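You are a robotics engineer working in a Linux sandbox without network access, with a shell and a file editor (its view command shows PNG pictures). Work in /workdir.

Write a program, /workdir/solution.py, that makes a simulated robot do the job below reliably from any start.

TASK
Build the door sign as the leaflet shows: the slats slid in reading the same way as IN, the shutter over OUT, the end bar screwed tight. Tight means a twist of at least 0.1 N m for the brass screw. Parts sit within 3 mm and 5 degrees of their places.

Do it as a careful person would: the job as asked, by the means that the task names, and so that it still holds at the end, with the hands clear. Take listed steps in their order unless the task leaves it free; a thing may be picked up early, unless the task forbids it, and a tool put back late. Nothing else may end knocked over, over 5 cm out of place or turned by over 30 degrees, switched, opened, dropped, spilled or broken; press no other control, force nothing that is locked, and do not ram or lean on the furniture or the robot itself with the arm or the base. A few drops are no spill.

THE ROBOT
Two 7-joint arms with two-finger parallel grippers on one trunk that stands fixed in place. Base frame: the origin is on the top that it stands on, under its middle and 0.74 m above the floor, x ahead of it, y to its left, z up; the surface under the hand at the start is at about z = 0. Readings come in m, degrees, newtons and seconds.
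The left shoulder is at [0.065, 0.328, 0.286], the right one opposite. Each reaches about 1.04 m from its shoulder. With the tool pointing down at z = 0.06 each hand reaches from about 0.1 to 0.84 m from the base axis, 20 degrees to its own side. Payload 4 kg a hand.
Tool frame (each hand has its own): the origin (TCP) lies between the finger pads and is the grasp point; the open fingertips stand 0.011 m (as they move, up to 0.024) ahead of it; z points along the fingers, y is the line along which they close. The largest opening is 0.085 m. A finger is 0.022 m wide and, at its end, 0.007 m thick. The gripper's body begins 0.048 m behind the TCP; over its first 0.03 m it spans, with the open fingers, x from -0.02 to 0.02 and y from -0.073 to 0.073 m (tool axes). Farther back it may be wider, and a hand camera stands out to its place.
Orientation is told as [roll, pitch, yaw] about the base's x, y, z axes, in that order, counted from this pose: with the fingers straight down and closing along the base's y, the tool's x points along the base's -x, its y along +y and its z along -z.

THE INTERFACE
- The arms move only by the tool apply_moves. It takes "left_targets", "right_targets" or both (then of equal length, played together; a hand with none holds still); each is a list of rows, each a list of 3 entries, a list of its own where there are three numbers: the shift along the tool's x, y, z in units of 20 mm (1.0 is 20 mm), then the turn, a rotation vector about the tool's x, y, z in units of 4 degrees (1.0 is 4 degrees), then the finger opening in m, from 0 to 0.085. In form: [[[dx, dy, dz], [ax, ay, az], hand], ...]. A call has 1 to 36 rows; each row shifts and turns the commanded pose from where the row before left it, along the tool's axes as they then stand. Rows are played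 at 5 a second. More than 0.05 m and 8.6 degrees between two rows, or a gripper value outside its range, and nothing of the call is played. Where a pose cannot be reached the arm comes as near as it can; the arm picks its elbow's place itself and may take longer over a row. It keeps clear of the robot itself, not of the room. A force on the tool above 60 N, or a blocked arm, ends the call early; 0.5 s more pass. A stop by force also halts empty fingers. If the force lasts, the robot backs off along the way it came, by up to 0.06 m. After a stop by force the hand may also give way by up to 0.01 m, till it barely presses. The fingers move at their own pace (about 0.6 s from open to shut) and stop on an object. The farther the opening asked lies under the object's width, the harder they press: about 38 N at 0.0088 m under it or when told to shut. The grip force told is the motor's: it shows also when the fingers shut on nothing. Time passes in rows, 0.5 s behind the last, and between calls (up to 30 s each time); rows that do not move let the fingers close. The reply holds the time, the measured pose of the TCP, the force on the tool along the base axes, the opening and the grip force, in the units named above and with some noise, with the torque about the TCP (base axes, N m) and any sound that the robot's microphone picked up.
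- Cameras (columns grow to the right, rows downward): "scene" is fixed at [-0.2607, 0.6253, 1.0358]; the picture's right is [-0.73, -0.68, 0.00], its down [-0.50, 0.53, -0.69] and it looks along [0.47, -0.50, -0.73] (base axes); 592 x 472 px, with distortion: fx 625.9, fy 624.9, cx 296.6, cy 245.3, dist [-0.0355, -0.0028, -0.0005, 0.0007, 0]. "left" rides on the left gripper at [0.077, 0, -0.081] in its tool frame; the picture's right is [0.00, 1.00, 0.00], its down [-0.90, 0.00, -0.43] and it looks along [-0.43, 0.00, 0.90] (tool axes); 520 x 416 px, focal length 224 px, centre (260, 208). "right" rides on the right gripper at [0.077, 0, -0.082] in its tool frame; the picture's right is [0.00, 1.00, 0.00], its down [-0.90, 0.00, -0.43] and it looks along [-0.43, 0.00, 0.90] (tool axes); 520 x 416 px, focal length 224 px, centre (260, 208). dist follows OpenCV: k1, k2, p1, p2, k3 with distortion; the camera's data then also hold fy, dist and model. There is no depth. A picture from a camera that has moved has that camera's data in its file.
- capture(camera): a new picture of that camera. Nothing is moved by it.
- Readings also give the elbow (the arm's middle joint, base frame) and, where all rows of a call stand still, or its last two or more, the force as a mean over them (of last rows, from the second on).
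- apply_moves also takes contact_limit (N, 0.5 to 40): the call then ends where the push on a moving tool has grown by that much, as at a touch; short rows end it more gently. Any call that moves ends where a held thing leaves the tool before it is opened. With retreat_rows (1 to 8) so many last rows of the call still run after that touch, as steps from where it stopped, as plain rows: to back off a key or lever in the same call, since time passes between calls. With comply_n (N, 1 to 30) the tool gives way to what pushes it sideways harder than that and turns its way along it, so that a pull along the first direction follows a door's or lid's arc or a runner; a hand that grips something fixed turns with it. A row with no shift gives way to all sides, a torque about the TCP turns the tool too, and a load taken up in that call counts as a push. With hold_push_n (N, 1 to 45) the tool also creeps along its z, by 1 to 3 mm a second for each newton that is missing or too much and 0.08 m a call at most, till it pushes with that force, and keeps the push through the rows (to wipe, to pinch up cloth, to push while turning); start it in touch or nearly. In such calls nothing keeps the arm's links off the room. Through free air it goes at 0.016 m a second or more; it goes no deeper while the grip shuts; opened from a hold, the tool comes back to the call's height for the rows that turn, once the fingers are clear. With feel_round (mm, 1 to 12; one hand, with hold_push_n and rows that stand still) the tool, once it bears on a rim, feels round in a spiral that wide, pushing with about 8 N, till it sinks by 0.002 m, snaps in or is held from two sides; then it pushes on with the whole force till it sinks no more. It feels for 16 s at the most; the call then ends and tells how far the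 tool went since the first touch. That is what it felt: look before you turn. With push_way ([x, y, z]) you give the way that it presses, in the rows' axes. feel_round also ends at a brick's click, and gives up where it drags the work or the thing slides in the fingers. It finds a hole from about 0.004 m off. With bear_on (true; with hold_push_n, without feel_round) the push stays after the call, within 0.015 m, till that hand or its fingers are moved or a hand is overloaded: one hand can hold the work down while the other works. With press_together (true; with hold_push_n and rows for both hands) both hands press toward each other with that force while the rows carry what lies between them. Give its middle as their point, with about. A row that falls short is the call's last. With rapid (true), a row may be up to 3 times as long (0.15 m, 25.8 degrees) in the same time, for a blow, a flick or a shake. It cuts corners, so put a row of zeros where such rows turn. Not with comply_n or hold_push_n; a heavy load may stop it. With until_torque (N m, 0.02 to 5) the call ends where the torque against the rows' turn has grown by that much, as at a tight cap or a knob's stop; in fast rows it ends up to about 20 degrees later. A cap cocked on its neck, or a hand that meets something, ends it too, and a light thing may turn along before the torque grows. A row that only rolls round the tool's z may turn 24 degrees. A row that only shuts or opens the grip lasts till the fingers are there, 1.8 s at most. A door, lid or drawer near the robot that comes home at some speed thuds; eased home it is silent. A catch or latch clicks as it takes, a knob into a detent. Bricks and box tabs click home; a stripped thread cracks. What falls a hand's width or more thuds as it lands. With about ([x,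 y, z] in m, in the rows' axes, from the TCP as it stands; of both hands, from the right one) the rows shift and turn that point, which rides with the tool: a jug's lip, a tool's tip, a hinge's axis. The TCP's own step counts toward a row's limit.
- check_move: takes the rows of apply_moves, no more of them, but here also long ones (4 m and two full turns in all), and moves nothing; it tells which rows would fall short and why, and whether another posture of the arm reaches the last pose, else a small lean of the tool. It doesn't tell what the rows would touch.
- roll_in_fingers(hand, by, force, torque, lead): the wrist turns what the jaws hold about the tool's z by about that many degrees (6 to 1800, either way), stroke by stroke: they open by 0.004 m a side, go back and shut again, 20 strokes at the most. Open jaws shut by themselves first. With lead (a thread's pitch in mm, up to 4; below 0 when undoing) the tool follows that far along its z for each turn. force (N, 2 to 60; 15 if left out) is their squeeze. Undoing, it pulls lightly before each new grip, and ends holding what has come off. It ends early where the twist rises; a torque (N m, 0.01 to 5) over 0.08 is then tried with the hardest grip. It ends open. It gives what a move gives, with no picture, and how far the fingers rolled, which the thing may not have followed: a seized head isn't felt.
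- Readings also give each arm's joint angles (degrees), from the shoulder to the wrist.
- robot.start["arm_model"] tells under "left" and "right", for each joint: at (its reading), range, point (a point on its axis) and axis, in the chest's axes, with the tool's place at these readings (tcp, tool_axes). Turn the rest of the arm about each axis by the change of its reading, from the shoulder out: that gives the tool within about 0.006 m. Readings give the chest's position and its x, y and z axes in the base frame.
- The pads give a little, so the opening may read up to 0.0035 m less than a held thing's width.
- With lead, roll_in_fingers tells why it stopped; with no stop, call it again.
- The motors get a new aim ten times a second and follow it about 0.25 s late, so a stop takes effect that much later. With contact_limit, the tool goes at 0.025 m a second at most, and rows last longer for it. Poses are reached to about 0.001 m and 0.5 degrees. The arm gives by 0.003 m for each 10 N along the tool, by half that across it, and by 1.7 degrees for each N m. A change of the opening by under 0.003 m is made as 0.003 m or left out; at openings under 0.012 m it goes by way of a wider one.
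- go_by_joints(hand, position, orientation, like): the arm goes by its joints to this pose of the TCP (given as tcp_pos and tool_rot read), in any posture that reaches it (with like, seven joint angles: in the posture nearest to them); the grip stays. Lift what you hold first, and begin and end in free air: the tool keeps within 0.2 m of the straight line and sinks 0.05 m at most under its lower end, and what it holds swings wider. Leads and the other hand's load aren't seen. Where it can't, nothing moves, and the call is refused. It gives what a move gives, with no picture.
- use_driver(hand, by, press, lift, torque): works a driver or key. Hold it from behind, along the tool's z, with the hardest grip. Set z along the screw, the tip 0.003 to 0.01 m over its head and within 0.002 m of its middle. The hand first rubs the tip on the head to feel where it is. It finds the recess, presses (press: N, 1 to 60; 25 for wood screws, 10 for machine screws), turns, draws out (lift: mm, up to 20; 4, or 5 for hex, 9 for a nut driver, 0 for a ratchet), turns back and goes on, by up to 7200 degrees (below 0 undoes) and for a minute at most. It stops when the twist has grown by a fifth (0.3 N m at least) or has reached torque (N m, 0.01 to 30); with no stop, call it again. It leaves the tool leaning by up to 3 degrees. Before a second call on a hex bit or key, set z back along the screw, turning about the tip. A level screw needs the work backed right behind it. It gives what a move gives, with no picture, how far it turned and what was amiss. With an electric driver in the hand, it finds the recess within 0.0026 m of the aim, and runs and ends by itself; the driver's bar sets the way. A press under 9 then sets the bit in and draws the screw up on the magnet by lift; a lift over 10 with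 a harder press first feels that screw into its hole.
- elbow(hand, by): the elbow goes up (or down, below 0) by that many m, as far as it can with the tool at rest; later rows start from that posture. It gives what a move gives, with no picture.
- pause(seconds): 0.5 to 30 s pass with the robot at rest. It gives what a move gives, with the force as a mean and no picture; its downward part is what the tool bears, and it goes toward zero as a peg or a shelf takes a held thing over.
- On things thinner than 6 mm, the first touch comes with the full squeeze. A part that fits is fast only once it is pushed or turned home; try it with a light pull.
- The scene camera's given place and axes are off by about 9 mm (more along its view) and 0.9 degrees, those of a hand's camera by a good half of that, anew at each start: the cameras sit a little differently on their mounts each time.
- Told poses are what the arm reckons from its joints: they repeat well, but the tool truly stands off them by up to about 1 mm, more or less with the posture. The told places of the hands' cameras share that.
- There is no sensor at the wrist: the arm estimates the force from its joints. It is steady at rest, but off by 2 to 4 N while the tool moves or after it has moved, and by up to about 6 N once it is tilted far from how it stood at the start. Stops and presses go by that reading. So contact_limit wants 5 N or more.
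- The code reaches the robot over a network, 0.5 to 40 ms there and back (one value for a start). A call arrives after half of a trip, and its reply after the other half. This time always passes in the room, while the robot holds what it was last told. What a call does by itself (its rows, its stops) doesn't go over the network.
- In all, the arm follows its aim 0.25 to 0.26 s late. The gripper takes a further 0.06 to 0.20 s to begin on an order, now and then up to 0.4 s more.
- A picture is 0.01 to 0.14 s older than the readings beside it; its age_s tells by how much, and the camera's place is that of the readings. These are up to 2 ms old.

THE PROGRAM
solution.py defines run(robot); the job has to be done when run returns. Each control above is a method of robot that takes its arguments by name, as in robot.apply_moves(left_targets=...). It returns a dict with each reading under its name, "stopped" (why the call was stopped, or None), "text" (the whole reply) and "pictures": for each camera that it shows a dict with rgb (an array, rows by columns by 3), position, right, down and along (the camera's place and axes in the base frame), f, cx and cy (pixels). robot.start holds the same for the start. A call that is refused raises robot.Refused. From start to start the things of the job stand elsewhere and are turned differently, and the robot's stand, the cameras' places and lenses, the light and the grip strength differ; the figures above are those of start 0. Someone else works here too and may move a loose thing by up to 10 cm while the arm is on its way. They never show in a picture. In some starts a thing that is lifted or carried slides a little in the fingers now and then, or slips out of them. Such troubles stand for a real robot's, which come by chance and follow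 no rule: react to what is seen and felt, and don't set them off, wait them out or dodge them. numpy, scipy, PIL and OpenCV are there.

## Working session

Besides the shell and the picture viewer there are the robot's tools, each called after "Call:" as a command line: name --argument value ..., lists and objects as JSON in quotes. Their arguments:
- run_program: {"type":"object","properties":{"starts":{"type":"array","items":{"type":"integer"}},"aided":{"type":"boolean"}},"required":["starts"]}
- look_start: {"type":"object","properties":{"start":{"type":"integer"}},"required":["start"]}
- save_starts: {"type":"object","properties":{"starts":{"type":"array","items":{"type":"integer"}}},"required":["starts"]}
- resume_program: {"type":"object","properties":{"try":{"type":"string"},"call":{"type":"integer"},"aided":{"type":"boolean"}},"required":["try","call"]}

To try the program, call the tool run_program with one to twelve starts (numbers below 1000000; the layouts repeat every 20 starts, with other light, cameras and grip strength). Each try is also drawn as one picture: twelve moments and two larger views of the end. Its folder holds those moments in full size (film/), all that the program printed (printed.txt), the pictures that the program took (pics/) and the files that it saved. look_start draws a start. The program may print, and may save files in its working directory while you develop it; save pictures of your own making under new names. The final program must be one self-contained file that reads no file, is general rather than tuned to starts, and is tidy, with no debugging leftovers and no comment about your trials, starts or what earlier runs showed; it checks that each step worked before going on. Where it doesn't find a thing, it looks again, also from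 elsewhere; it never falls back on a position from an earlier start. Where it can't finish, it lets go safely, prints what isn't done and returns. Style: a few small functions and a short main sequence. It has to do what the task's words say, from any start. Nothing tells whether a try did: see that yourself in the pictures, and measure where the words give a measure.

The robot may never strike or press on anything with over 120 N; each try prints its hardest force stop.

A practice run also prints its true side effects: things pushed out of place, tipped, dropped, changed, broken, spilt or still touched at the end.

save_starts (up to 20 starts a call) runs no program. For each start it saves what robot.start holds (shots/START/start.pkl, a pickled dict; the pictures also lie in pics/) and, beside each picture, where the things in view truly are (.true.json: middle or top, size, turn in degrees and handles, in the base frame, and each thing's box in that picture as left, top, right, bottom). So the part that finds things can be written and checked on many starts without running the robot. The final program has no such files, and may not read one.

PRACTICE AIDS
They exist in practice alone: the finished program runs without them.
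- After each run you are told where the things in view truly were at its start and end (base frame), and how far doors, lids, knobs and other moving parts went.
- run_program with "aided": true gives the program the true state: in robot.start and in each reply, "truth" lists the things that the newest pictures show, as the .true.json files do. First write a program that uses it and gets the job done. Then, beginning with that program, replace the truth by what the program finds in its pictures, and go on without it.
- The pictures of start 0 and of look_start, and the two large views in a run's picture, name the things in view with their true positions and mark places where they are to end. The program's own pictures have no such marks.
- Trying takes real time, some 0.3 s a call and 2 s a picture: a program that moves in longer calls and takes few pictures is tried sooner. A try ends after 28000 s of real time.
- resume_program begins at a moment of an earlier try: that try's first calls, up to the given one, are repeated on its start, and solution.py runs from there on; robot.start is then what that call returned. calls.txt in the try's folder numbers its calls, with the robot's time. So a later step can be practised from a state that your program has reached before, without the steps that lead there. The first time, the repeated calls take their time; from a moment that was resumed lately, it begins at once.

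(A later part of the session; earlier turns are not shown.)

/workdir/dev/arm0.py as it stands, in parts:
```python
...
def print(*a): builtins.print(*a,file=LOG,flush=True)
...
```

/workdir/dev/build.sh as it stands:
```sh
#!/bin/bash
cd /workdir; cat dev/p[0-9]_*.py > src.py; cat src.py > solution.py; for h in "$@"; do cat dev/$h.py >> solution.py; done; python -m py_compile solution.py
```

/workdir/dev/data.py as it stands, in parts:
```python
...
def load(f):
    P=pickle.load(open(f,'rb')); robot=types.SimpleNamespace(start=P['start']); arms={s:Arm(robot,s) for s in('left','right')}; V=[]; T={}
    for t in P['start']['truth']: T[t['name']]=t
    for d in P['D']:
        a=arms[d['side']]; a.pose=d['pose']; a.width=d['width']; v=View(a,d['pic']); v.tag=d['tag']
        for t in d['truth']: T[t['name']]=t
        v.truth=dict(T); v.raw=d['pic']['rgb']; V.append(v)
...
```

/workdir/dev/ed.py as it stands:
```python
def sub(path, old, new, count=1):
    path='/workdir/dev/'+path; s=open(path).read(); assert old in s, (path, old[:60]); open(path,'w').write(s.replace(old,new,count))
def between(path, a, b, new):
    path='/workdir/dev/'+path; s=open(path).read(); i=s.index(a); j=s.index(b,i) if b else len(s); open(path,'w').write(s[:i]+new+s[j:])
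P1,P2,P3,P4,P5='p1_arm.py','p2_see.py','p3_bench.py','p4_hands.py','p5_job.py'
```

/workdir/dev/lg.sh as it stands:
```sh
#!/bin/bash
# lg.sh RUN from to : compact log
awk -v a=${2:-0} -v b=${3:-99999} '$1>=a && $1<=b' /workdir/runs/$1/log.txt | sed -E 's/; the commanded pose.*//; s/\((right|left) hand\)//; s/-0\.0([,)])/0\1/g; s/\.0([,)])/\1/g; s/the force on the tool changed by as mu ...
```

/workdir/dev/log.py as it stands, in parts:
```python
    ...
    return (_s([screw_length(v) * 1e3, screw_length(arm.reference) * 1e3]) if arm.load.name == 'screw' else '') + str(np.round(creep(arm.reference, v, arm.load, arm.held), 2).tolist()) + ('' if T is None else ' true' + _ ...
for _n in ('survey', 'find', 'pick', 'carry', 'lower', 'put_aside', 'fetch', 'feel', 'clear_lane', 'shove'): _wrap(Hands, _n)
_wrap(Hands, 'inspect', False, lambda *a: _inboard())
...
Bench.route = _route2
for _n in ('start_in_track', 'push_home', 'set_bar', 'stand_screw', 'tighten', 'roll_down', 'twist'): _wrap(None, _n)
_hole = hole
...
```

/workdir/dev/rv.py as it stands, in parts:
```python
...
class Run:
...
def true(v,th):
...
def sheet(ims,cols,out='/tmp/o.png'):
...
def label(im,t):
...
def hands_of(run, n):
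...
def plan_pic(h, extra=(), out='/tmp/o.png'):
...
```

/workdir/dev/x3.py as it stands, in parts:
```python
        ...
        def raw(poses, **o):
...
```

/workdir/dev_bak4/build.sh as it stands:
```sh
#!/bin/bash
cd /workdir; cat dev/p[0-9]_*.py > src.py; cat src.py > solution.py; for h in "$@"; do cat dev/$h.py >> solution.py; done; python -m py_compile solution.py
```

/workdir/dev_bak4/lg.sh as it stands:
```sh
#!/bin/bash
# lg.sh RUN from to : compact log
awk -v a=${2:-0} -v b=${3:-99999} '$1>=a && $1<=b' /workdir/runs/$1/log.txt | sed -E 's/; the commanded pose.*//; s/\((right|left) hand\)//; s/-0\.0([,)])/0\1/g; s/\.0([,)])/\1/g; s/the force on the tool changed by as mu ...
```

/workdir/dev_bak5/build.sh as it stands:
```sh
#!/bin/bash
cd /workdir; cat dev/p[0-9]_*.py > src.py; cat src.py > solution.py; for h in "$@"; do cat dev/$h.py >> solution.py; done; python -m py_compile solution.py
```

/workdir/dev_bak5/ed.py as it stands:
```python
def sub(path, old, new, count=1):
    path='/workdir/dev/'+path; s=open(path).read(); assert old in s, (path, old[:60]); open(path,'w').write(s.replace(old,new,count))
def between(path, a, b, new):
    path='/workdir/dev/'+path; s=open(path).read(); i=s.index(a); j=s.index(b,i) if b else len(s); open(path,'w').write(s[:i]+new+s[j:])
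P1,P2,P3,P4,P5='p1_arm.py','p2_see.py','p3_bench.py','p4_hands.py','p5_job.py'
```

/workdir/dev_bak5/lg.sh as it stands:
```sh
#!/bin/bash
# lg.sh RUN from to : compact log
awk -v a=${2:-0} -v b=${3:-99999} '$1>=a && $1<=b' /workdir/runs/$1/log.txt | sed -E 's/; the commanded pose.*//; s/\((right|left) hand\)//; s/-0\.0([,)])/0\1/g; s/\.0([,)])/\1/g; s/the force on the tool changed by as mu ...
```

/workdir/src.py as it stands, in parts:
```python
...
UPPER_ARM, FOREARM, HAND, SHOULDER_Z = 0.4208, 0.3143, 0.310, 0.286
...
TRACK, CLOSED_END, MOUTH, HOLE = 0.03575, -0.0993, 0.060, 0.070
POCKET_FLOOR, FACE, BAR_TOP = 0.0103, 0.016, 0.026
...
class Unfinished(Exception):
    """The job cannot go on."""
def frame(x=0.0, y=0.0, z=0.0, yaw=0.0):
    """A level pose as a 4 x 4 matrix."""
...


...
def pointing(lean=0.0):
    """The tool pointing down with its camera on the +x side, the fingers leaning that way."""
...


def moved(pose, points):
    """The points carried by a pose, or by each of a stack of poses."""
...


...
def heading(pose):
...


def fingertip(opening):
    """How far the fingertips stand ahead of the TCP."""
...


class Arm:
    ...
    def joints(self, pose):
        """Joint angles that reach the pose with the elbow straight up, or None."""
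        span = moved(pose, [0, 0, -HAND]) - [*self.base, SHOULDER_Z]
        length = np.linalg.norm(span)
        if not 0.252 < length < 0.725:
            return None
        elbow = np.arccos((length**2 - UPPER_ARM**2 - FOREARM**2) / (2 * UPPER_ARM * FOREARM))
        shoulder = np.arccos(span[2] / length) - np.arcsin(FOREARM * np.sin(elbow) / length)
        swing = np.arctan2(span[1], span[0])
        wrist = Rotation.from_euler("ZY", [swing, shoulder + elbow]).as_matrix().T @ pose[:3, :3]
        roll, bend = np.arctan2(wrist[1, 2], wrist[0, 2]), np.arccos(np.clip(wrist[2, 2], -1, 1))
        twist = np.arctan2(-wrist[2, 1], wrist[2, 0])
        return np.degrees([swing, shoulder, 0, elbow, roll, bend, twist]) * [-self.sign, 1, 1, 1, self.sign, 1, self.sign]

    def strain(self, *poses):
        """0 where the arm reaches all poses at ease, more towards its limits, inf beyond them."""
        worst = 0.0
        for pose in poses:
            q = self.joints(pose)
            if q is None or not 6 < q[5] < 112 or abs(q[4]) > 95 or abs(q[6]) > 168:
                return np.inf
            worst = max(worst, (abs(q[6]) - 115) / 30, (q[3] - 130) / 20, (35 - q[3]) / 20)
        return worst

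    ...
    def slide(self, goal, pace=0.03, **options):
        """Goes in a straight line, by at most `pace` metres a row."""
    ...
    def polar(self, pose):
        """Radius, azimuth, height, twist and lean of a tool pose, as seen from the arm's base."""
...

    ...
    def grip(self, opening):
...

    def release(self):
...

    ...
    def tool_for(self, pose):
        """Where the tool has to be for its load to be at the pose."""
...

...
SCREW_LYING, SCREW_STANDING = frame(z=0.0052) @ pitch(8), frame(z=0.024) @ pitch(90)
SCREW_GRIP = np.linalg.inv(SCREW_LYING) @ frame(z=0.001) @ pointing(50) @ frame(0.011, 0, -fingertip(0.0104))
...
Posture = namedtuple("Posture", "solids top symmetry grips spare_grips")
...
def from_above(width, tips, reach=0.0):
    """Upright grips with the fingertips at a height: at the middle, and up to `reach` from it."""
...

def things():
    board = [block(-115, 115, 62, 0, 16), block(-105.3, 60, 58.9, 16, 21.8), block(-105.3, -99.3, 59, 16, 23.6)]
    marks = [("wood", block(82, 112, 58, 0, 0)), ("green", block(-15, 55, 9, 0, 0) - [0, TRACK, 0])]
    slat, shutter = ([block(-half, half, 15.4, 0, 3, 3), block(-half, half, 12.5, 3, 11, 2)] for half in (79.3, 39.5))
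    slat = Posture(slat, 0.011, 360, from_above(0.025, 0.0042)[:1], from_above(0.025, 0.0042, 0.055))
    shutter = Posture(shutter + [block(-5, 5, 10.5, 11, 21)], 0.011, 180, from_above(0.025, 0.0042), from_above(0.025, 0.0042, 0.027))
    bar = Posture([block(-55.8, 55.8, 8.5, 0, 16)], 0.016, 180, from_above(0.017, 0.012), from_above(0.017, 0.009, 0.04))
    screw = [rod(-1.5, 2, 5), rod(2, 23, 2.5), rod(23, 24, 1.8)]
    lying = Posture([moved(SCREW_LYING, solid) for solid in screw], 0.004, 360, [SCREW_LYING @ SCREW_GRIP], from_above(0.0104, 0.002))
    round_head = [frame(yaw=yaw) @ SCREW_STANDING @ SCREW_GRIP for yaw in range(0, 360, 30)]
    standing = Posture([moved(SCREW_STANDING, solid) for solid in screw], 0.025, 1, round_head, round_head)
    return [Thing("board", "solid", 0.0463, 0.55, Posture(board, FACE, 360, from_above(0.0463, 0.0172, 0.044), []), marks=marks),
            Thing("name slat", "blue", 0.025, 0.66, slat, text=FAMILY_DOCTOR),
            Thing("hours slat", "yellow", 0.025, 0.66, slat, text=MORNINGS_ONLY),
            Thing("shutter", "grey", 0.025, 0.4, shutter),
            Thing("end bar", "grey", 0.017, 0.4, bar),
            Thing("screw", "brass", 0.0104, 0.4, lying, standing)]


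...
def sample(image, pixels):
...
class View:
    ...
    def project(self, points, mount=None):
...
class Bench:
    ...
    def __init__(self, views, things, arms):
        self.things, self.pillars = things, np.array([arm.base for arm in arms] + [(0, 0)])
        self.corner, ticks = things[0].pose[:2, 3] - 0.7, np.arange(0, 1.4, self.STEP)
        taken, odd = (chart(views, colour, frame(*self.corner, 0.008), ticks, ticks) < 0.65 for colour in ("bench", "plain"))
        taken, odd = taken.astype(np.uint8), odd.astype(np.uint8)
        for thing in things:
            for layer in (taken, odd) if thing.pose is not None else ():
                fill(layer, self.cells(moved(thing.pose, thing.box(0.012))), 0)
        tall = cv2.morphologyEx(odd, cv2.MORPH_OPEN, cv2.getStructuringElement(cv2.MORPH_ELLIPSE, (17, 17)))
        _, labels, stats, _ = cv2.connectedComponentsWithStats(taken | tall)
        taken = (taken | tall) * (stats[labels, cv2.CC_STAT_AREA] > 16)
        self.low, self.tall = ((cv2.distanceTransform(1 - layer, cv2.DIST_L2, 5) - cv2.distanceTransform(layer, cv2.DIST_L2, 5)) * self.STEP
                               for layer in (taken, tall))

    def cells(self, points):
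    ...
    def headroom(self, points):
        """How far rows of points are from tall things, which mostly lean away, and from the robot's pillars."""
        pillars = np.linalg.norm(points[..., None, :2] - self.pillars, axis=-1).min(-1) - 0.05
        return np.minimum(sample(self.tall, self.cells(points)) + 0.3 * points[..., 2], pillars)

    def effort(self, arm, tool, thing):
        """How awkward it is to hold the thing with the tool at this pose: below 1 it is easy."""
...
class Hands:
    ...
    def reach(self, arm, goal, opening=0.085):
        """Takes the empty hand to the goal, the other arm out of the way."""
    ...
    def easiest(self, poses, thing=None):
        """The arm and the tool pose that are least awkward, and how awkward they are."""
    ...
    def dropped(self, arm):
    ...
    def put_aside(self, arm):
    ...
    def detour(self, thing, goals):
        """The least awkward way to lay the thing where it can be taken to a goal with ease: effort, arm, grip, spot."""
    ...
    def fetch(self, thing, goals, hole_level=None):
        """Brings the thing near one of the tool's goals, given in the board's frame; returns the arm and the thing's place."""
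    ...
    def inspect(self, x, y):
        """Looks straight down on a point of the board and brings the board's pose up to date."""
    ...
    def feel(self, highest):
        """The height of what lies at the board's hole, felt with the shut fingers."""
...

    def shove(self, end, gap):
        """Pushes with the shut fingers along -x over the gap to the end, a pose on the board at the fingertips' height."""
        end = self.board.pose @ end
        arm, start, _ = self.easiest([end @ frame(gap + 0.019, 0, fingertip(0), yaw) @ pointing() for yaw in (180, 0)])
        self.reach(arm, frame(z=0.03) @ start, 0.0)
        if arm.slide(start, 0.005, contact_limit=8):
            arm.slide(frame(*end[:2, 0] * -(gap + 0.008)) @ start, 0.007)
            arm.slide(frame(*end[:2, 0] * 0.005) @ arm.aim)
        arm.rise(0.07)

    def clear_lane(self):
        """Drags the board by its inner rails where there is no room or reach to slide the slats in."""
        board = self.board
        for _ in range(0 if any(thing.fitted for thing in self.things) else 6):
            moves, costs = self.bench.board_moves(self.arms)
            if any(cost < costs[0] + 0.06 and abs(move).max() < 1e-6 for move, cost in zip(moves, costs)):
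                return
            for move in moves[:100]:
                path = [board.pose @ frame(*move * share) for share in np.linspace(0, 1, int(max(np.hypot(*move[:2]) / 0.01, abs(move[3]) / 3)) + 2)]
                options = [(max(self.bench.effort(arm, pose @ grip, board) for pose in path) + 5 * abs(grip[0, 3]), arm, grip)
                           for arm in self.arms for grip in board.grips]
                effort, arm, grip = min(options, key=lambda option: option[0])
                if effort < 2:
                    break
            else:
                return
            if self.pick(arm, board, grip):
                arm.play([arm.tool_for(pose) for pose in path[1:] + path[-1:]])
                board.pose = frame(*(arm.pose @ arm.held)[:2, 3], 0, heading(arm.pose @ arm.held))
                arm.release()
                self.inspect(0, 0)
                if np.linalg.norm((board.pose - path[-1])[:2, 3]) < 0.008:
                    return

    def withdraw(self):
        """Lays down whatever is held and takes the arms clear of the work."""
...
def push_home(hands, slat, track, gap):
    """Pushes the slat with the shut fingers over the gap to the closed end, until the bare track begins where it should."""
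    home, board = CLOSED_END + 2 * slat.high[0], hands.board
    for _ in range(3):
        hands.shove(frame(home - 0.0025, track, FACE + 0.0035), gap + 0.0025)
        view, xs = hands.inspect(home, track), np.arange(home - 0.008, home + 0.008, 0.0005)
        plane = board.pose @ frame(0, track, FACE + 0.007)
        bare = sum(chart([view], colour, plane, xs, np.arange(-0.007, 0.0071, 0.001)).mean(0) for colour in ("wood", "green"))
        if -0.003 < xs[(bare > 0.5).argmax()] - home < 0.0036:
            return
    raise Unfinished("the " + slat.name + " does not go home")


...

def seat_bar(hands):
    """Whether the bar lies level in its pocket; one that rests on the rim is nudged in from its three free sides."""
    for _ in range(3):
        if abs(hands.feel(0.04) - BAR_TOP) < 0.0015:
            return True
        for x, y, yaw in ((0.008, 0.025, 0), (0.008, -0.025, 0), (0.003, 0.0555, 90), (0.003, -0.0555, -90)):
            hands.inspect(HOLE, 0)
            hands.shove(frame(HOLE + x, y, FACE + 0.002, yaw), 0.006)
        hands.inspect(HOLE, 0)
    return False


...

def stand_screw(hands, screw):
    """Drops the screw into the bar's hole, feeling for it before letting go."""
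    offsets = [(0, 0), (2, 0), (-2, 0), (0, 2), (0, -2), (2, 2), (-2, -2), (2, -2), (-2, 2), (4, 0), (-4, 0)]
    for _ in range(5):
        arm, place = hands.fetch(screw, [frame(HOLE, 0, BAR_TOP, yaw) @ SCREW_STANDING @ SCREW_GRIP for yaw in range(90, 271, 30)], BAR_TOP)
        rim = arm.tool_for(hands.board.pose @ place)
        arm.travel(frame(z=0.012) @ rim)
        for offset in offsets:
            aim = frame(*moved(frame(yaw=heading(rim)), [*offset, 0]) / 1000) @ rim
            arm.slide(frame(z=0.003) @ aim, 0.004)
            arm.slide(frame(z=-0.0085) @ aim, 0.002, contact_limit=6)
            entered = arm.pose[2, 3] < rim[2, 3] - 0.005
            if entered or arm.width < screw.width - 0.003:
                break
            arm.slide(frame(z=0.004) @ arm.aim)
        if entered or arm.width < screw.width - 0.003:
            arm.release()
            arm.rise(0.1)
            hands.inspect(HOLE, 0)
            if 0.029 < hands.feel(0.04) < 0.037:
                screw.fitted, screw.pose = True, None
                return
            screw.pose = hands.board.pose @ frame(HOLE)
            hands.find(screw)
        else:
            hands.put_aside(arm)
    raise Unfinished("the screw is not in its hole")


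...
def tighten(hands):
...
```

```bash
cd /workdir; W=190 dev/lg.sh 038_start2 | grep -v -E "follow" | head -40; python3 - <<'EOF'
import sys; sys.path.insert(0,'/workdir/dev')
from rv import *
R=Run('038_start2'); ns=[d['n'] for d in R.V]
sheet([label(cv2.resize(R[n].raw[20:200,130:390,::-1],None,fx=2,fy=2,interpolation=cv2.INTER_CUBIC),n) for n in ns[:6]],3)
EOF
```

```text
363 640 inspect 0.07 0 -> v363 na(-20.2,35.3,22,0) ho(-20,-0.7,22,0) sh(-59.8,-36.1,27,180) en(71.1,-0.5,21,90)
363 640 na(-20.2,35.3,22,0) ho(-20,-0.7,22,0) sh(-59.8,-36.1,27,180) en(71.1,-0.5,21,90)
363 640 feel 0.04
366 647 ! r wanted (203,125.1,46,87.8) at (202.5,125.3,55.6,87.9) w0.0 stopped in row 9 : TOUCH
367 648 feel -> 0.03158 
371 653 inspect 0.07 0 -> v371 na(-20.2,35.3,22,0) ho(-20,-0.7,22,0) sh(-59.8,-36.1,27,180) en(71.1,-0.5,21,90)
371 653 shove (78,25,18,0) 0.006
379 663 inspect 0.07 0 -> v379 na(-21.2,35.3,22,0) ho(-21,-0.7,22,0) sh(-60.8,-36.1,27,180) en(70.1,-0.6,21,90)
379 663 shove (78,-25,18,0) 0.006
387 672 inspect 0.07 0 -> v387 na(-20.2,35.3,22,0) ho(-20,-0.7,22,0) sh(-59.8,-36.1,27,180) en(71.1,-0.5,21,90)
387 672 shove (73,55.5,18,90) 0.006
395 686 inspect 0.07 0 -> v395 na(-20.2,35.3,22,0) ho(-20,-0.7,22,0) sh(-59.8,-36.1,27,180) en(71.1,-0.5,21,90)
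395 686 shove (73,-55.5,18,-90) 0.006
403 699 inspect 0.07 0 -> v403 na(-20.2,35.3,22,0) ho(-20,-0.7,22,0) sh(-59.8,-36.1,27,180) en(71.1,-0.5,21,90)
403 699 feel 0.04
406 706 ! r wanted (199.5,125.3,46,87.8) at (199.7,125.7,55.4,87.8) w0.0 stopped in row 9 : TOUCH
407 707 feel -> 0.03138 
411 712 inspect 0.07 0 -> v411 na(-20.2,35.3,22,0) ho(-20,-0.7,22,0) sh(-59.8,-36.1,27,180) en(71.1,-0.5,21,90)
411 712 shove (78,25,18,0) 0.006
419 722 inspect 0.07 0 -> v419 na(-20.2,35.3,22,0) ho(-20,-0.7,22,0) sh(-59.8,-36.1,27,180) en(71.1,-0.5,21,90)
419 722 shove (78,-25,18,0) 0.006
427 732 inspect 0.07 0 -> v427 na(-20.3,36.3,22,0) ho(-20,0.3,22,0) sh(-59.8,-35.1,27,180) en(71,0.5,21,90)
427 732 shove (73,55.5,18,90) 0.006
435 745 inspect 0.07 0 -> v435 na(-20.3,36.3,22,0) ho(-20,0.3,22,0) sh(-59.8,-35.1,27,180) en(71,0.5,21,90)
435 745 shove (73,-55.5,18,-90) 0.006
443 758 inspect 0.07 0 -> v443 na(-20.3,36.3,22,0) ho(-20,0.3,22,0) sh(-59.8,-35.1,27,180) en(71,0.5,21,90)
443 758 feel 0.04
446 766 ! r wanted (195.3,125.2,46,87.5) at (195.3,124.5,55.2,87.3) w0.0 stopped in row 9 : TOUCH
447 767 feel -> 0.03118 
451 772 inspect 0.07 0 -> v451 na(-20.3,36.3,22,0) ho(-20,0.3,22,0) sh(-59.8,-35.1,27,180) en(71,0.5,21,90)
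451 772 shove (78,25,18,0) 0.006
459 781 inspect 0.07 0 -> v459 na(-20.3,36.3,22,0) ho(-20,0.3,22,0) sh(-59.8,-35.1,27,180) en(71,0.5,21,90)
459 781 shove (78,-25,18,0) 0.006
467 791 inspect 0.07 0 -> v467 na(-20.3,36.3,22,0) ho(-21,0.3,22,0) sh(-59.8,-35.1,27,180) en(70.1,-0.6,21,90)
467 791 shove (73,55.5,18,90) 0.006
475 804 inspect 0.07 0 -> v475 na(-20.9,35,22,0) ho(-21,-1.1,22,0) sh(-59.1,-37.1,27,-180) en(70.1,-0.3,21,90)
475 804 shove (73,-55.5,18,-90) 0.006
483 820 settled [0.082, -0.244, -2.3]
484 820 inspect 0.07 0 -> v484 na(-20.9,35,22,0) ho(-21,-1.1,22,0) sh(-59.1,-37.1,27,-180) en(70.1,0.7,21,90)
484 820 seat False
```

View /tmp/o.png

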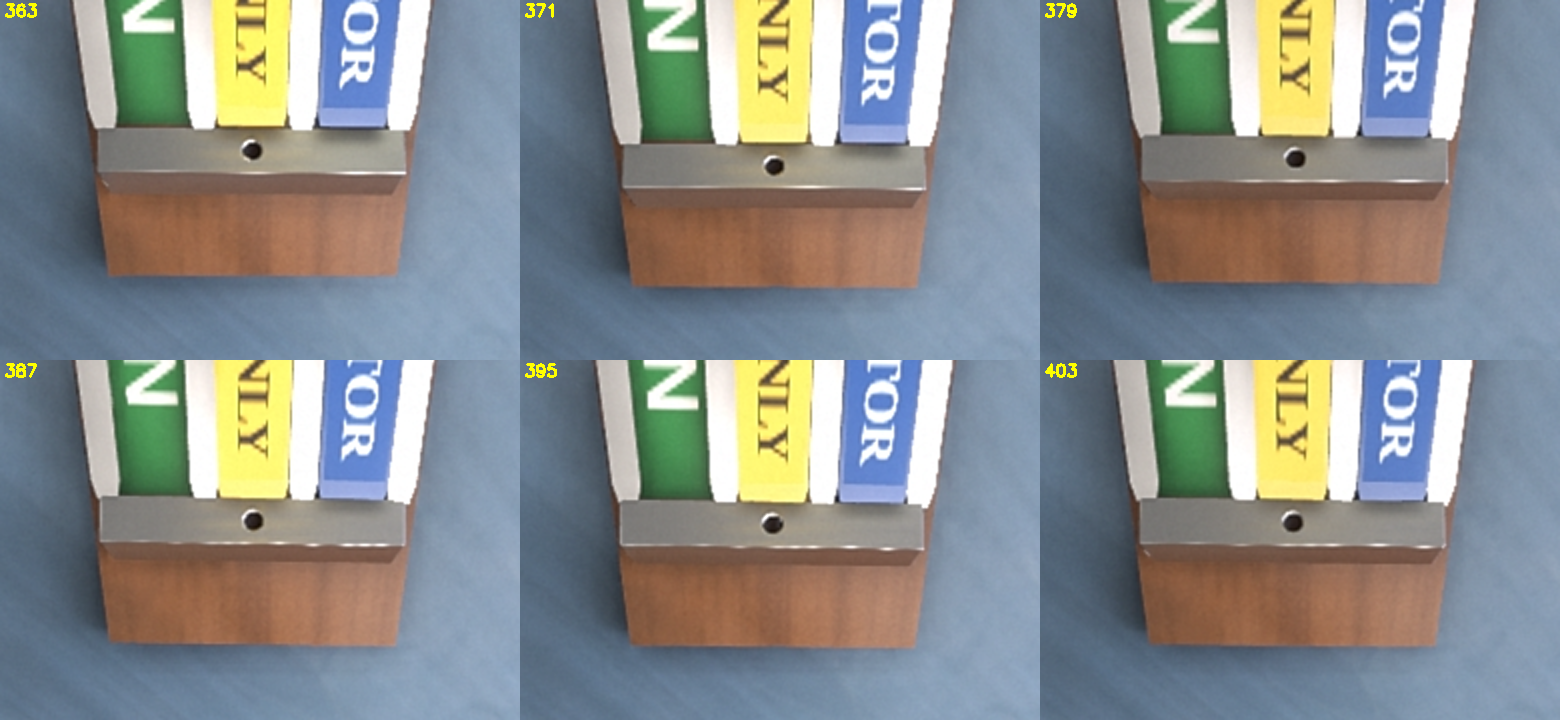

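```bash
cd /workdir/dev; python3 - <<'EOF'
from ed import *
between(P4, '    def shove(self', '    def clear_lane', '')
sub(P5, '''        hands.shove(frame(home - 0.0025, track, FACE + 0.0035), gap + 0.0025)
''', '''        arm, start, _ = hands.easiest([board.pose @ frame(home + gap + 0.019, track, FACE + 0.0035 + fingertip(0), yaw) @ pointing() for yaw in (180, 0)])
        hands.reach(arm, frame(z=0.03) @ start, 0.0)
        if arm.slide(start, 0.005, contact_limit=8):
            arm.slide(frame(*board.pose[:2, 0] * -(gap + 0.0105)) @ start, 0.007)
            arm.slide(frame(*board.pose[:2, 0] * 0.005) @ arm.aim)
''')
between(P5, 'def seat_bar(', 'def stand_screw', '''def lift_out(hands, bar):
    """Takes a bar that is askew in its pocket by its end, one finger down in the shutter's track, and lays it aside."""
    hands.inspect(HOLE, 0)
    bar.pose = hands.board.pose @ frame(HOLE, 0, POCKET_FLOOR, 90)
    arm, pose, _ = hands.easiest([hands.board.pose @ frame(HOLE, -TRACK, FACE + 0.001 + fingertip(0.02), yaw) @ pointing() for yaw in (90, -90)])
    hands.reach(arm, frame(z=0.04) @ pose, 0.04)
    if not arm.slide(pose, 0.004, contact_limit=8):
        arm.slide(frame(z=0.002) @ arm.aim)
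    arm.grip(0.0)
    arm.load, arm.held = bar, np.linalg.inv(arm.pose) @ bar.pose
    hands.put_aside(arm)


def set_bar(hands, bar):
    for _ in range(5):
        arm, place = hands.fetch(bar, [frame(HOLE, 0, FACE - 0.0003, 90) @ grip for grip in bar.grips], POCKET_FLOOR)
        goal = arm.tool_for(hands.board.pose @ place)
        arm.slide(frame(z=0.014) @ goal, 0.01)
        error = (goal - frame(z=-0.014) @ arm.pose)[:3, 3]
        arm.slide(frame(*error[:2] * 0.7) @ goal, 0.002, contact_limit=6)
        if hands.dropped(arm):
            continue
        if np.linalg.norm((arm.pose - goal)[:2, 3]) > 0.0015 or arm.pose[2, 3] > goal[2, 3] + 0.003:
            hands.put_aside(arm)
            continue
        arm.release()
        if abs(hands.feel(0.04) - BAR_TOP) < 0.0015:
            bar.fitted, bar.pose = True, None
            return
        lift_out(hands, bar)
    raise Unfinished("the end bar is not in its pocket")


''')
EOF
cd ..; cat > dev/x1.py <<'EOF'
def trial(hands):
    bar, screw = hands.things[4:]
    lift_out(hands, bar)
    set_bar(hands, bar)
    stand_screw(hands, screw)
    tighten(hands)
    push_home(hands, hands.things[3], -TRACK, 0.012)
    hands.withdraw()
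EOF
sed -i "s/'feel', 'clear_lane', 'shove')/'feel', 'clear_lane')/; s/'set_bar', 'stand_screw'/'set_bar', 'lift_out', 'stand_screw'/" dev/log.py; dev/build.sh log resume x1
```

```text
(no output)
```

Call:
resume_program --try "036_start2" --call 360 --aided true

```text
start 2: the program ran to its end; ended at 684 s after 30 calls; force stops 0; side effects: none; picture: runs/039_start2/film.png
truly, at the start (base frame, m): door sign board middle [0.196, 0.098, 0.012], turned 43.0 degrees; name slat middle [0.377, -0.029, 0.006], turned -132.0 degrees; hours slat middle [0.328, 0.067, 0.006], turned -146.0 degrees; shutter middle [0.08, -0.117, 0.011], turned -76.0 degrees; end bar middle [0.204, -0.158, 0.008], turned -121.0 degrees; brass screw middle [0.008, -0.08, 0.004], turned 68.0 degrees; leaflet middle [0.425, -0.185, 0.133], turned -135.0 degrees; cross screwdriver middle [0.351, 0.273, 0.015], turned 121.0 degrees; letter c middle [0.525, 0.183, 0.008], turned -149.0 degrees; letter e middle [0.575, 0.245, 0.008], turned -129.0 degrees; screw holder middle [0.129, -0.179, 0.009], turned -135.0 degrees; letter i middle [0.637, 0.296, 0.008], turned -155.0 degrees; letter a middle [0.688, 0.358, 0.008], turned -125.0 degrees; insulating tape middle [0.757, 0.106, 0.01], turned 45.0 degrees
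truly, at the end (base frame, m): door sign board middle [0.132, 0.128, 0.012], turned -2.0 degrees; name slat middle [0.113, 0.164, 0.022], turned -2.0 degrees; hours slat middle [0.111, 0.128, 0.022], turned -2.0 degrees; shutter middle [0.07, 0.094, 0.027], turned 178.0 degrees; end bar middle [0.202, 0.125, 0.018], turned -2.0 degrees; brass screw middle [0.008, -0.08, 0.004], turned 68.0 degrees; cross screwdriver middle [0.351, 0.273, 0.015], turned 121.0 degrees; screw holder middle [0.129, -0.179, 0.009], turned -135.0 degrees; letter c middle [0.525, 0.183, 0.008], turned -149.0 degrees; leaflet middle [0.425, -0.185, 0.133], turned -135.0 degrees; letter e middle [0.575, 0.245, 0.008], turned -129.0 degrees
```

```bash
cd /workdir; W=190 dev/lg.sh 039_start2 | grep -v -E "follow" | head -60; python3 dev/rv.py 039_start2 1 $(python3 -c "
import pickle; print(*[v['n'] for v in pickle.load(open('/workdir/runs/039_start2/views.pkl','rb'))][:6])")
```

```text
360 0 lift_out end bar
363 640 inspect 0.07 0 -> v363 na(-20.2,35.3,22,0) ho(-20,-0.7,22,0) sh(-59.8,-36.1,27,180) en(71.1,-0.5,21,90)
366 648 put_aside R
366 648 carry R (223.1,247.3,0,0)
366 648 route [[0.1, 0, 0, 0, 0.0],False]
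368 655 carry OK 
368 655 lower R (223.1,247.3,0,0)
372 660 set_bar end bar
372 660 fetch end bar [(70,0,51.9,-90),(70,0,51.9,90)] 0.0103
372 660 pick R end bar (0,0,36.2,0)
374 661 hole v374 [2.814, 0.448]
374 661 hole v374 None
374 661 hole v374 None
374 661 locate [v374] end bar [0.223, 0.247] 0.13 OK (224.4,241.6,0,-0.4) true(-2.4,0.4,8,0.4) tilt0
374 661 hole v374 [2.745, 0.452]
374 661 confirm v374 end bar OK s0.92 (224.4,241.6,0,-0.4) true(-2.4,0.4,8,0.4) tilt0
376 662 hole v376 [3.905, 0.346]
376 662 confirm v376 end bar OK s0.90 (224.1,241.9,0,-0.4) true(-2.1,0.1,8,0.4) tilt0
379 666 hole v379 [-1.104, 0.054]
379 666 confirm v379 end bar OK s0.70 (223.9,241.3,0,-0.5) true(-1.9,-0.4,8,0.5) tilt0
379 666 pick OK 
379 666 carry R (223.1,123.5,15.8,88)
379 666 route [[0.1, 0, 0, 0, 0.0],False]
381 672 carry OK 
382 672 confirm v382 board OK s0.77 (132.5,128.8,0,-2.4) true(-0.5,-0.8,12,0.4) tilt0
382 672 steady R v382 OK [[0, 0.92], [2, 0.18], [-0.25, 0.9], [2.5, 0.11], [-0.5, 0.72]] true(-1.2,0.7,7.9,0.1) tilt 0
382 672 hole v382 [0.046, 0.581]
382 672 fetch -> [R,(70,0,15.7,90)] 
385 677 feel 0.04
389 683 ! r wanted (202.5,126.5,46,87.6) at (202.2,126.8,50,87.8) w0.0 stopped in row 12 : TOUCH
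390 684 feel -> 0.02598 
390 684 stand_screw screw
390 684 fetch screw [7] 0.026
390 684 detour screw [7] -> [13.77,L,(0,0,26.3,180),(12.6,-170.7,0,180)] 
390 684 Traceback (most recent call last):
390 684 END na(-20.2,35.3,22,0) ho(-21,-0.7,22,0) sh(-60.8,-36.1,27,180) en(70.1,-0.6,18,90)
```

View /tmp/o.png

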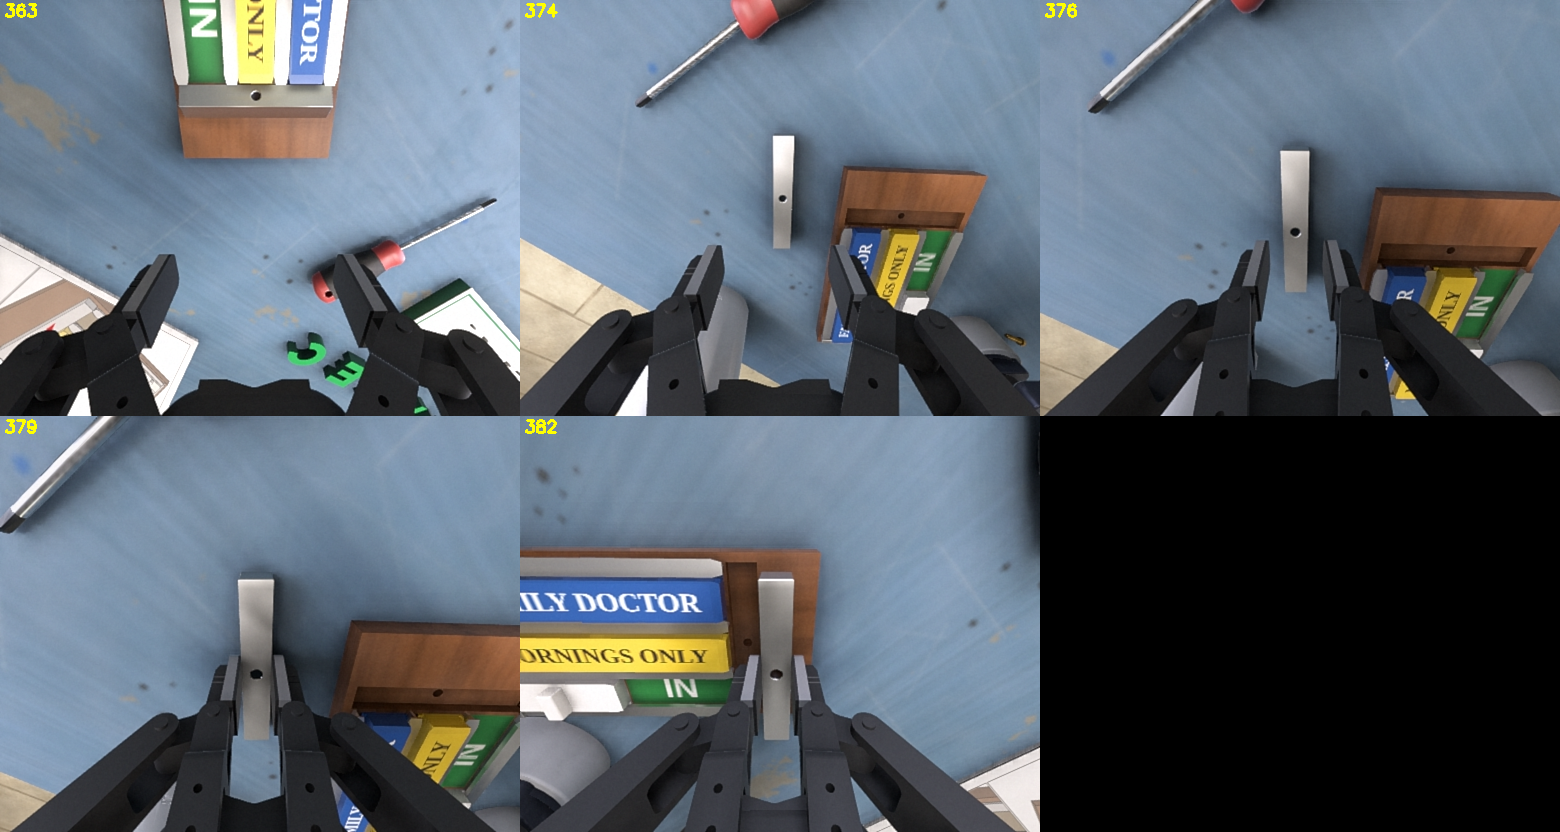

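```bash
cd /workdir; cat > /tmp/t.py <<'EOF'
import sys; sys.path.insert(0,'/workdir/dev')
from rv import *
h=hands_of('036_start2',312); sc=h.things[5]
print(sc.pose[:3,3],heading(sc.pose))
for a in h.arms: print(a.side,[round(h.bench.effort(a,sc.pose@t,sc),1) for t in sc.grips+sc.spare_grips],a.polar(sc.pose))
im=plan_pic(h)
R=Run('036_start2'); ns=[d['n'] for d in R.V][:16]
best=sorted(ns,key=lambda n:np.linalg.norm(R[n].project(np.array([0,-.04,0.]))-[260,170]))[:3]; print(best)
ims=[]
for n in best:
    v=R[n]; im2=v.raw[...,::-1].copy()
    for z in (0,.1,.2):
        for t in np.radians(range(0,360,10)):
            for r,c in ((.05,(0,0,255)),(.035,(0,255,0))):
                u=v.project(np.array([r*np.cos(t),r*np.sin(t),z])); cv2.circle(im2,tuple(int(x) for x in np.clip(u,-99,999)),0,c,-1)
    ims.append(im2)
sheet([cv2.resize(im[100:950,100:950],(520,520))]+ims+[cv2.imread('/workdir/shots/2/pics/000_scene.png')[:,:520]],3)
EOF
python3 /tmp/t.py; python3 - <<'EOF'
import json,glob
for k in range(20):
    T={}
    for f in glob.glob('/workdir/shots/%d/pics/*.true.json'%k):
        j=json.load(open(f)); j=j if isinstance(j,list) else j.get('things',j)
        for t in j: T[t['name']]=t
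    print(k,T.get('brass screw',{}).get('centre'),end='; ')
EOF
```

```text
[ 0.  -0.1  0. ] 68.8084098481916
left [inf, np.float64(12.3), np.float64(42.1)] [  0.4 -97.6   0.  166.4   0. ]
right [inf, inf, inf] [  0.2 103.2   0.  -34.4   0. ]
[67, 41, 12]
0 [0.382, 0.208, 0.004]; 1 [0.398, -0.844, 0.004]; 2 [0.008, -0.08, 0.004]; 3 [0.324, -0.079, 0.004]; 4 [0.352, -0.223, 0.004]; 5 [0.222, -0.299, 0.004]; 6 [0.49, -0.159, 0.004]; 7 [0.329, -0.178, 0.004]; 8 [0.404, -0.043, 0.004]; 9 [0.442, 0.002, 0.004]; 10 [0.423, 0.008, 0.004]; 11 [0.543, -0.194, 0.004]; 12 [0.367, -0.085, 0.004]; 13 [0.416, -0.038, 0.004]; 14 [0.475, -0.069, 0.004]; 15 [0.317, -0.045, 0.004]; 16 [0.267, -0.048, 0.004]; 17 [0.19, -0.214, 0.004]; 18 [0.336, -0.193, 0.004]; 19 [0.501, -0.05, 0.004]; 
```

View /tmp/o.png

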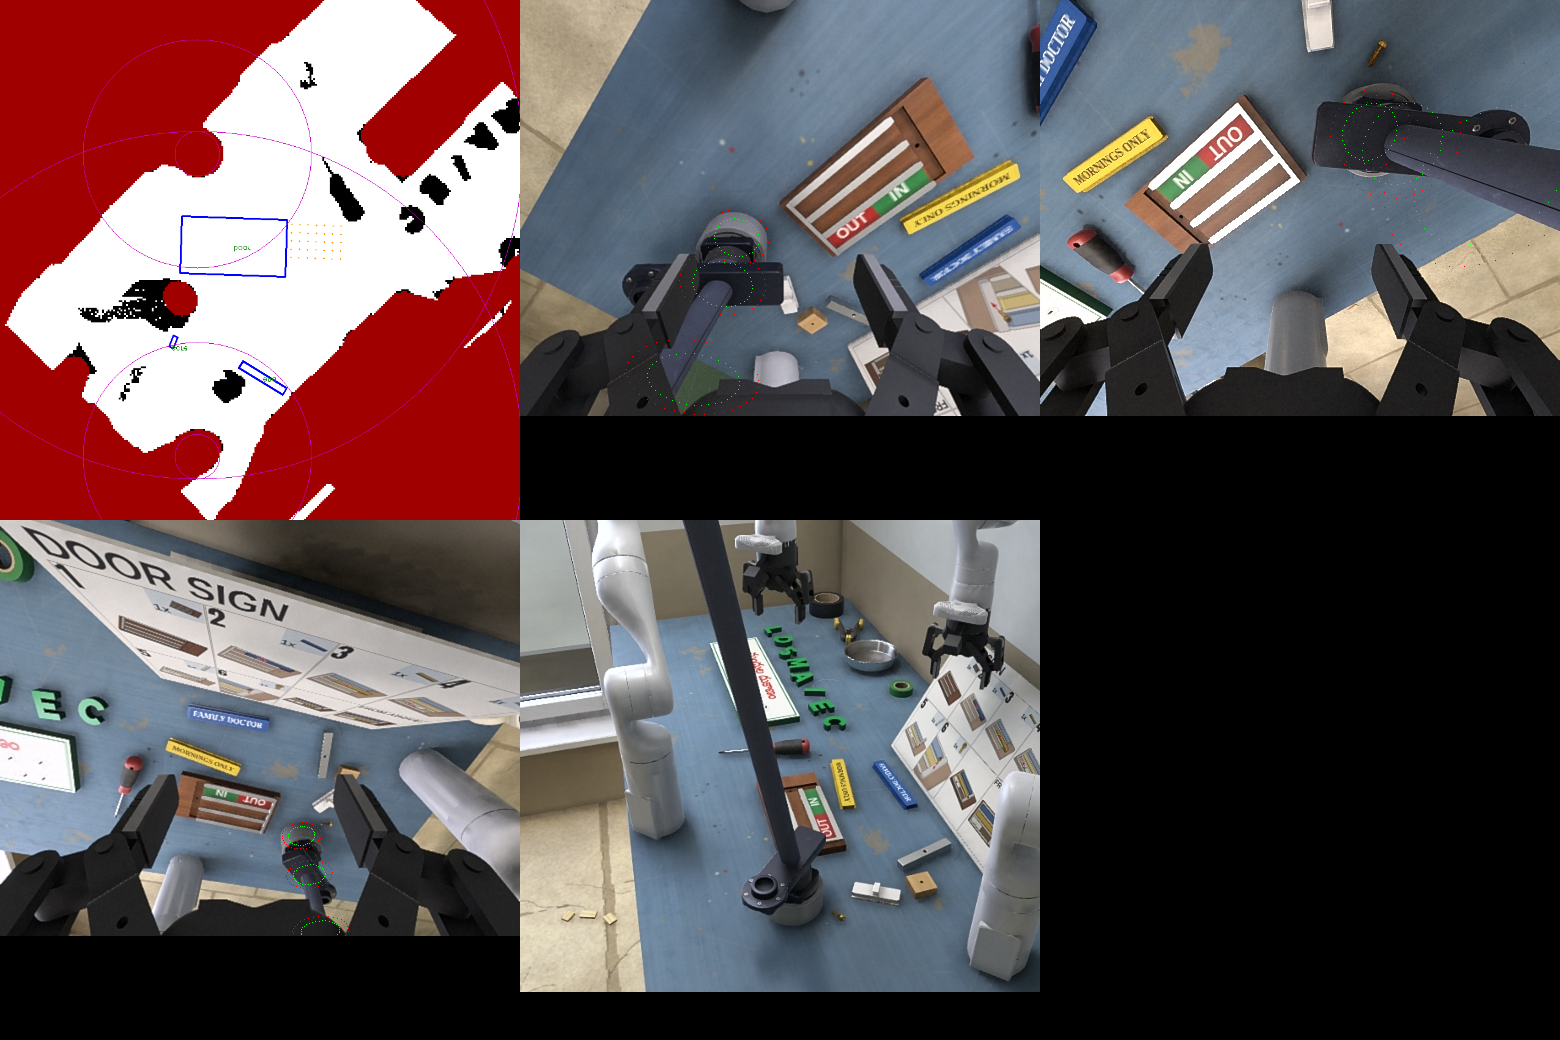

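```bash
cd /workdir/dev; python3 - <<'EOF'
from ed import *
sub(P1, "if not 0.252 < length < 0.725:", "if not 0.245 < length < 0.725:")
sub(P1, "not 6 < q[5] < 112", "not 2 < q[5] < 112")
sub(P3, "self.things, self.pillars = things, np.array([arm.base for arm in arms] + [(0, 0)])", "self.things, self.pillars = things, np.array([arm.base for arm in arms])")
sub(P3, '''        pillars = np.linalg.norm(points[..., None, :2] - self.pillars, axis=-1).min(-1) - 0.05
        return np.minimum(sample(self.tall, self.cells(points)) + 0.3 * points[..., 2], pillars)
''', '''        pillars = np.linalg.norm(points[..., None, :2] - self.pillars, axis=-1).min(-1) - 0.05
        post = np.linalg.norm(points[..., :2], axis=-1) - np.interp(points[..., 2], (0.07, 0.13), (0.05, 0.03))
        return np.min([sample(self.tall, self.cells(points)) + 0.3 * points[..., 2], pillars, post], 0)
''')
sub(P2, '''    lying = Posture([moved(SCREW_LYING, solid) for solid in screw], 0.004, 360, [SCREW_LYING @ SCREW_GRIP], from_above(0.0104, 0.002))
''', '''    askew = [frame(yaw=yaw) @ grip for yaw in (0, 20, -20) for grip in from_above(0.0104, 0.002)]
    lying = Posture([moved(SCREW_LYING, solid) for solid in screw], 0.004, 360, [SCREW_LYING @ SCREW_GRIP], askew)
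''')
EOF
cd ..; dev/build.sh log resume x1; cat > /tmp/t.py <<'EOF'
import sys; sys.path.insert(0,'/workdir/dev')
from rv import *
np.set_printoptions(precision=3)
h=hands_of('036_start2',312); sc=h.things[5]
print(sc.pose[:3,3],heading(sc.pose))
for a in h.arms: print(a.side,[round(float(h.bench.effort(a,sc.pose@t,sc)),1) for t in sc.grips+sc.spare_grips],a.polar(sc.pose))
print(a.joints(sc.pose@sc.spare_grips[0]))
goals=[frame(HOLE, 0, BAR_TOP, yaw) @ SCREW_STANDING @ SCREW_GRIP for yaw in range(90, 271, 30)]
import time; t=time.time(); d=h.detour(sc,goals); print(d[0],d[1].side,heading(d[2]),d[3][:3,3],heading(d[3]),time.time()-t)
EOF
python3 /tmp/t.py
```

```text
[ 0.004 -0.091  0.   ] 68.8084098481916
left [inf, 0.7, 33.9, 0.7, inf, 1.8, 17.9] [  0.425 -97.61    0.    166.419   0.   ]
right [inf, 1.7, 32.9, 2.4, 21.5, 2.4, 17.5] [  0.246 103.229   0.    -34.421   0.   ]
[103.229  30.418   0.    143.62   -0.      5.962 145.579]
1.7861186231013018 left 180.0 [ 0.02  -0.172  0.   ] 180.0 2.420360565185547
```

```bash
cd /workdir/dev; python3 - <<'EOF'
from ed import *
sub(P1, '''            worst = max(worst, (abs(q[6]) - 115) / 30, (q[3] - 130) / 20, (35 - q[3]) / 20)
''', '''            off_post = np.linalg.norm(np.linspace(self.base, moved(pose, [0, 0, -HAND])[:2], 20), axis=1).min()
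            worst = max(worst, (abs(q[6]) - 115) / 30, (q[3] - 130) / 20, (35 - q[3]) / 20, (0.09 - off_post) * 60)
''')
EOF
cd ..; dev/build.sh log resume x1; python3 /tmp/t.py; sed -i 's/    lift_out(hands, bar)//; s/    set_bar(hands, bar)//' dev/x1.py; echo '{"runs":["036_start2"],"call":360,"fitted":["name slat","hours slat","shutter","end bar"]}' > dev/resume.json; dev/build.sh log resume x1; tail -3 runs/039_start2/calls.txt
```

```text
[ 0.004 -0.091  0.   ] 68.8084098481916
left [inf, 5.2, 36.6, 5.2, inf, 6.2, 21.3] [  0.425 -97.61    0.    166.419   0.   ]
right [inf, 1.7, 32.9, 2.4, 21.5, 2.4, 17.5] [  0.246 103.229   0.    -34.421   0.   ]
[103.229  30.418   0.    143.62   -0.      5.962 145.579]
3.0373812293742044 right 180.0 [ 0.26  -0.082  0.   ] -149.99999999999997 4.467618942260742
388 680.2 s apply_moves
389 683.2 s apply_moves
390 684.3 s apply_moves
```

Call:
resume_program --try "039_start2" --call 390 --aided true

```text
start 2: the program ran to its end; ended at 734 s after 23 calls; force stops 0; side effects: none; picture: runs/040_start2/film.png
truly, at the start (base frame, m): door sign board middle [0.196, 0.098, 0.012], turned 43.0 degrees; name slat middle [0.377, -0.029, 0.006], turned -132.0 degrees; hours slat middle [0.328, 0.067, 0.006], turned -146.0 degrees; shutter middle [0.08, -0.117, 0.011], turned -76.0 degrees; end bar middle [0.204, -0.158, 0.008], turned -121.0 degrees; brass screw middle [0.008, -0.08, 0.004], turned 68.0 degrees; leaflet middle [0.425, -0.185, 0.133], turned -135.0 degrees; cross screwdriver middle [0.351, 0.273, 0.015], turned 121.0 degrees; letter c middle [0.525, 0.183, 0.008], turned -149.0 degrees; letter e middle [0.575, 0.245, 0.008], turned -129.0 degrees; screw holder middle [0.129, -0.179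, 0.009], turned -135.0 degrees; letter i middle [0.637, 0.296, 0.008], turned -155.0 degrees; letter a middle [0.688, 0.358, 0.008], turned -125.0 degrees; insulating tape middle [0.757, 0.106, 0.01], turned 45.0 degrees
truly, at the end (base frame, m): door sign board middle [0.132, 0.128, 0.012], turned -2.0 degrees; name slat middle [0.113, 0.164, 0.022], turned -2.0 degrees; hours slat middle [0.111, 0.128, 0.022], turned -2.0 degrees; shutter middle [0.07, 0.094, 0.027], turned 178.0 degrees; end bar middle [0.202, 0.125, 0.018], turned -2.0 degrees; brass screw middle [-0.141, 0.062, 0.004], turned 148.0 degrees; screw holder middle [0.129, -0.179, 0.009], turned -135.0 degrees
```

```bash
cd /workdir; W=230 dev/lg.sh 040_start2 | head -60; python3 dev/rv.py 040_start2 1 $(python3 -c "
import pickle; print(*[v['n'] for v in pickle.load(open('/workdir/runs/040_start2/views.pkl','rb'))][:6])")
```

```text
360 0 stand_screw screw
360 0 fetch screw [7] 0.026
360 0 detour screw [7] -> [3.145,R,(0,0,26.3,180),(-131.2,67.8,0,-150)] 
360 0 pick R screw (0,0,26.3,180)
361 689 route [[-0.05, -28, 0, 32.636, 0.0],False]
363 697 locate [v363] screw [0.004, -0.091] 0.13 OK (4.3,-89.4,0,67.4) true(-0.9,0.2,4,0.6) tilt82
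363 697 confirm v363 screw OK s0.96 (4.2,-89.4,0,66.8) true(-0.8,0.2,4,1.2) tilt82
365 698 confirm v365 screw OK s1.00 (4.1,-89.1,0,67.7) true(-1.1,-0.2,4,0.3) tilt82
368 701 confirm v368 screw NO s0.15 (4.1,-89.1,0,67.7) true(-1.1,-0.1,4,-13.7) tilt82
368 701 pick OK 
368 701 carry R (-131.2,67.8,0,-150)
368 701 route [[-0.05, 16, 0, 0, 0.0],True]
372 713 ! r wanted (-130.5,68.2,65.3,30) at (-151.8,14.7,65.8,63.1) w10.8 None [134, 34, 18, 114, -18, 35, -41]
372 713 carry OK 
372 713 lower R (-131.2,67.8,0,-150)
376 720 pick R screw (-11.5,0,25,0.0 p50)
377 721 route [[0.1, -16, 0, 45.404, 0.0],False]
380 732 ! r wanted (-121.3,73.5,110,-150.0 p50) at (-88.6,175.2,93.6,171.5 p36) w60.0 None [126, 72, 81, 98, -94, 109, 140]
381 734 find screw
381 734 route [[0.05, 0, 0, 0, 0.0],False]
381 734 Traceback (most recent call last):
381 734 END na(-20.2,35.3,22,0) ho(-21,-0.7,22,0) sh(-60.8,-36.1,27,180) en(70.1,-0.6,18,90)
```

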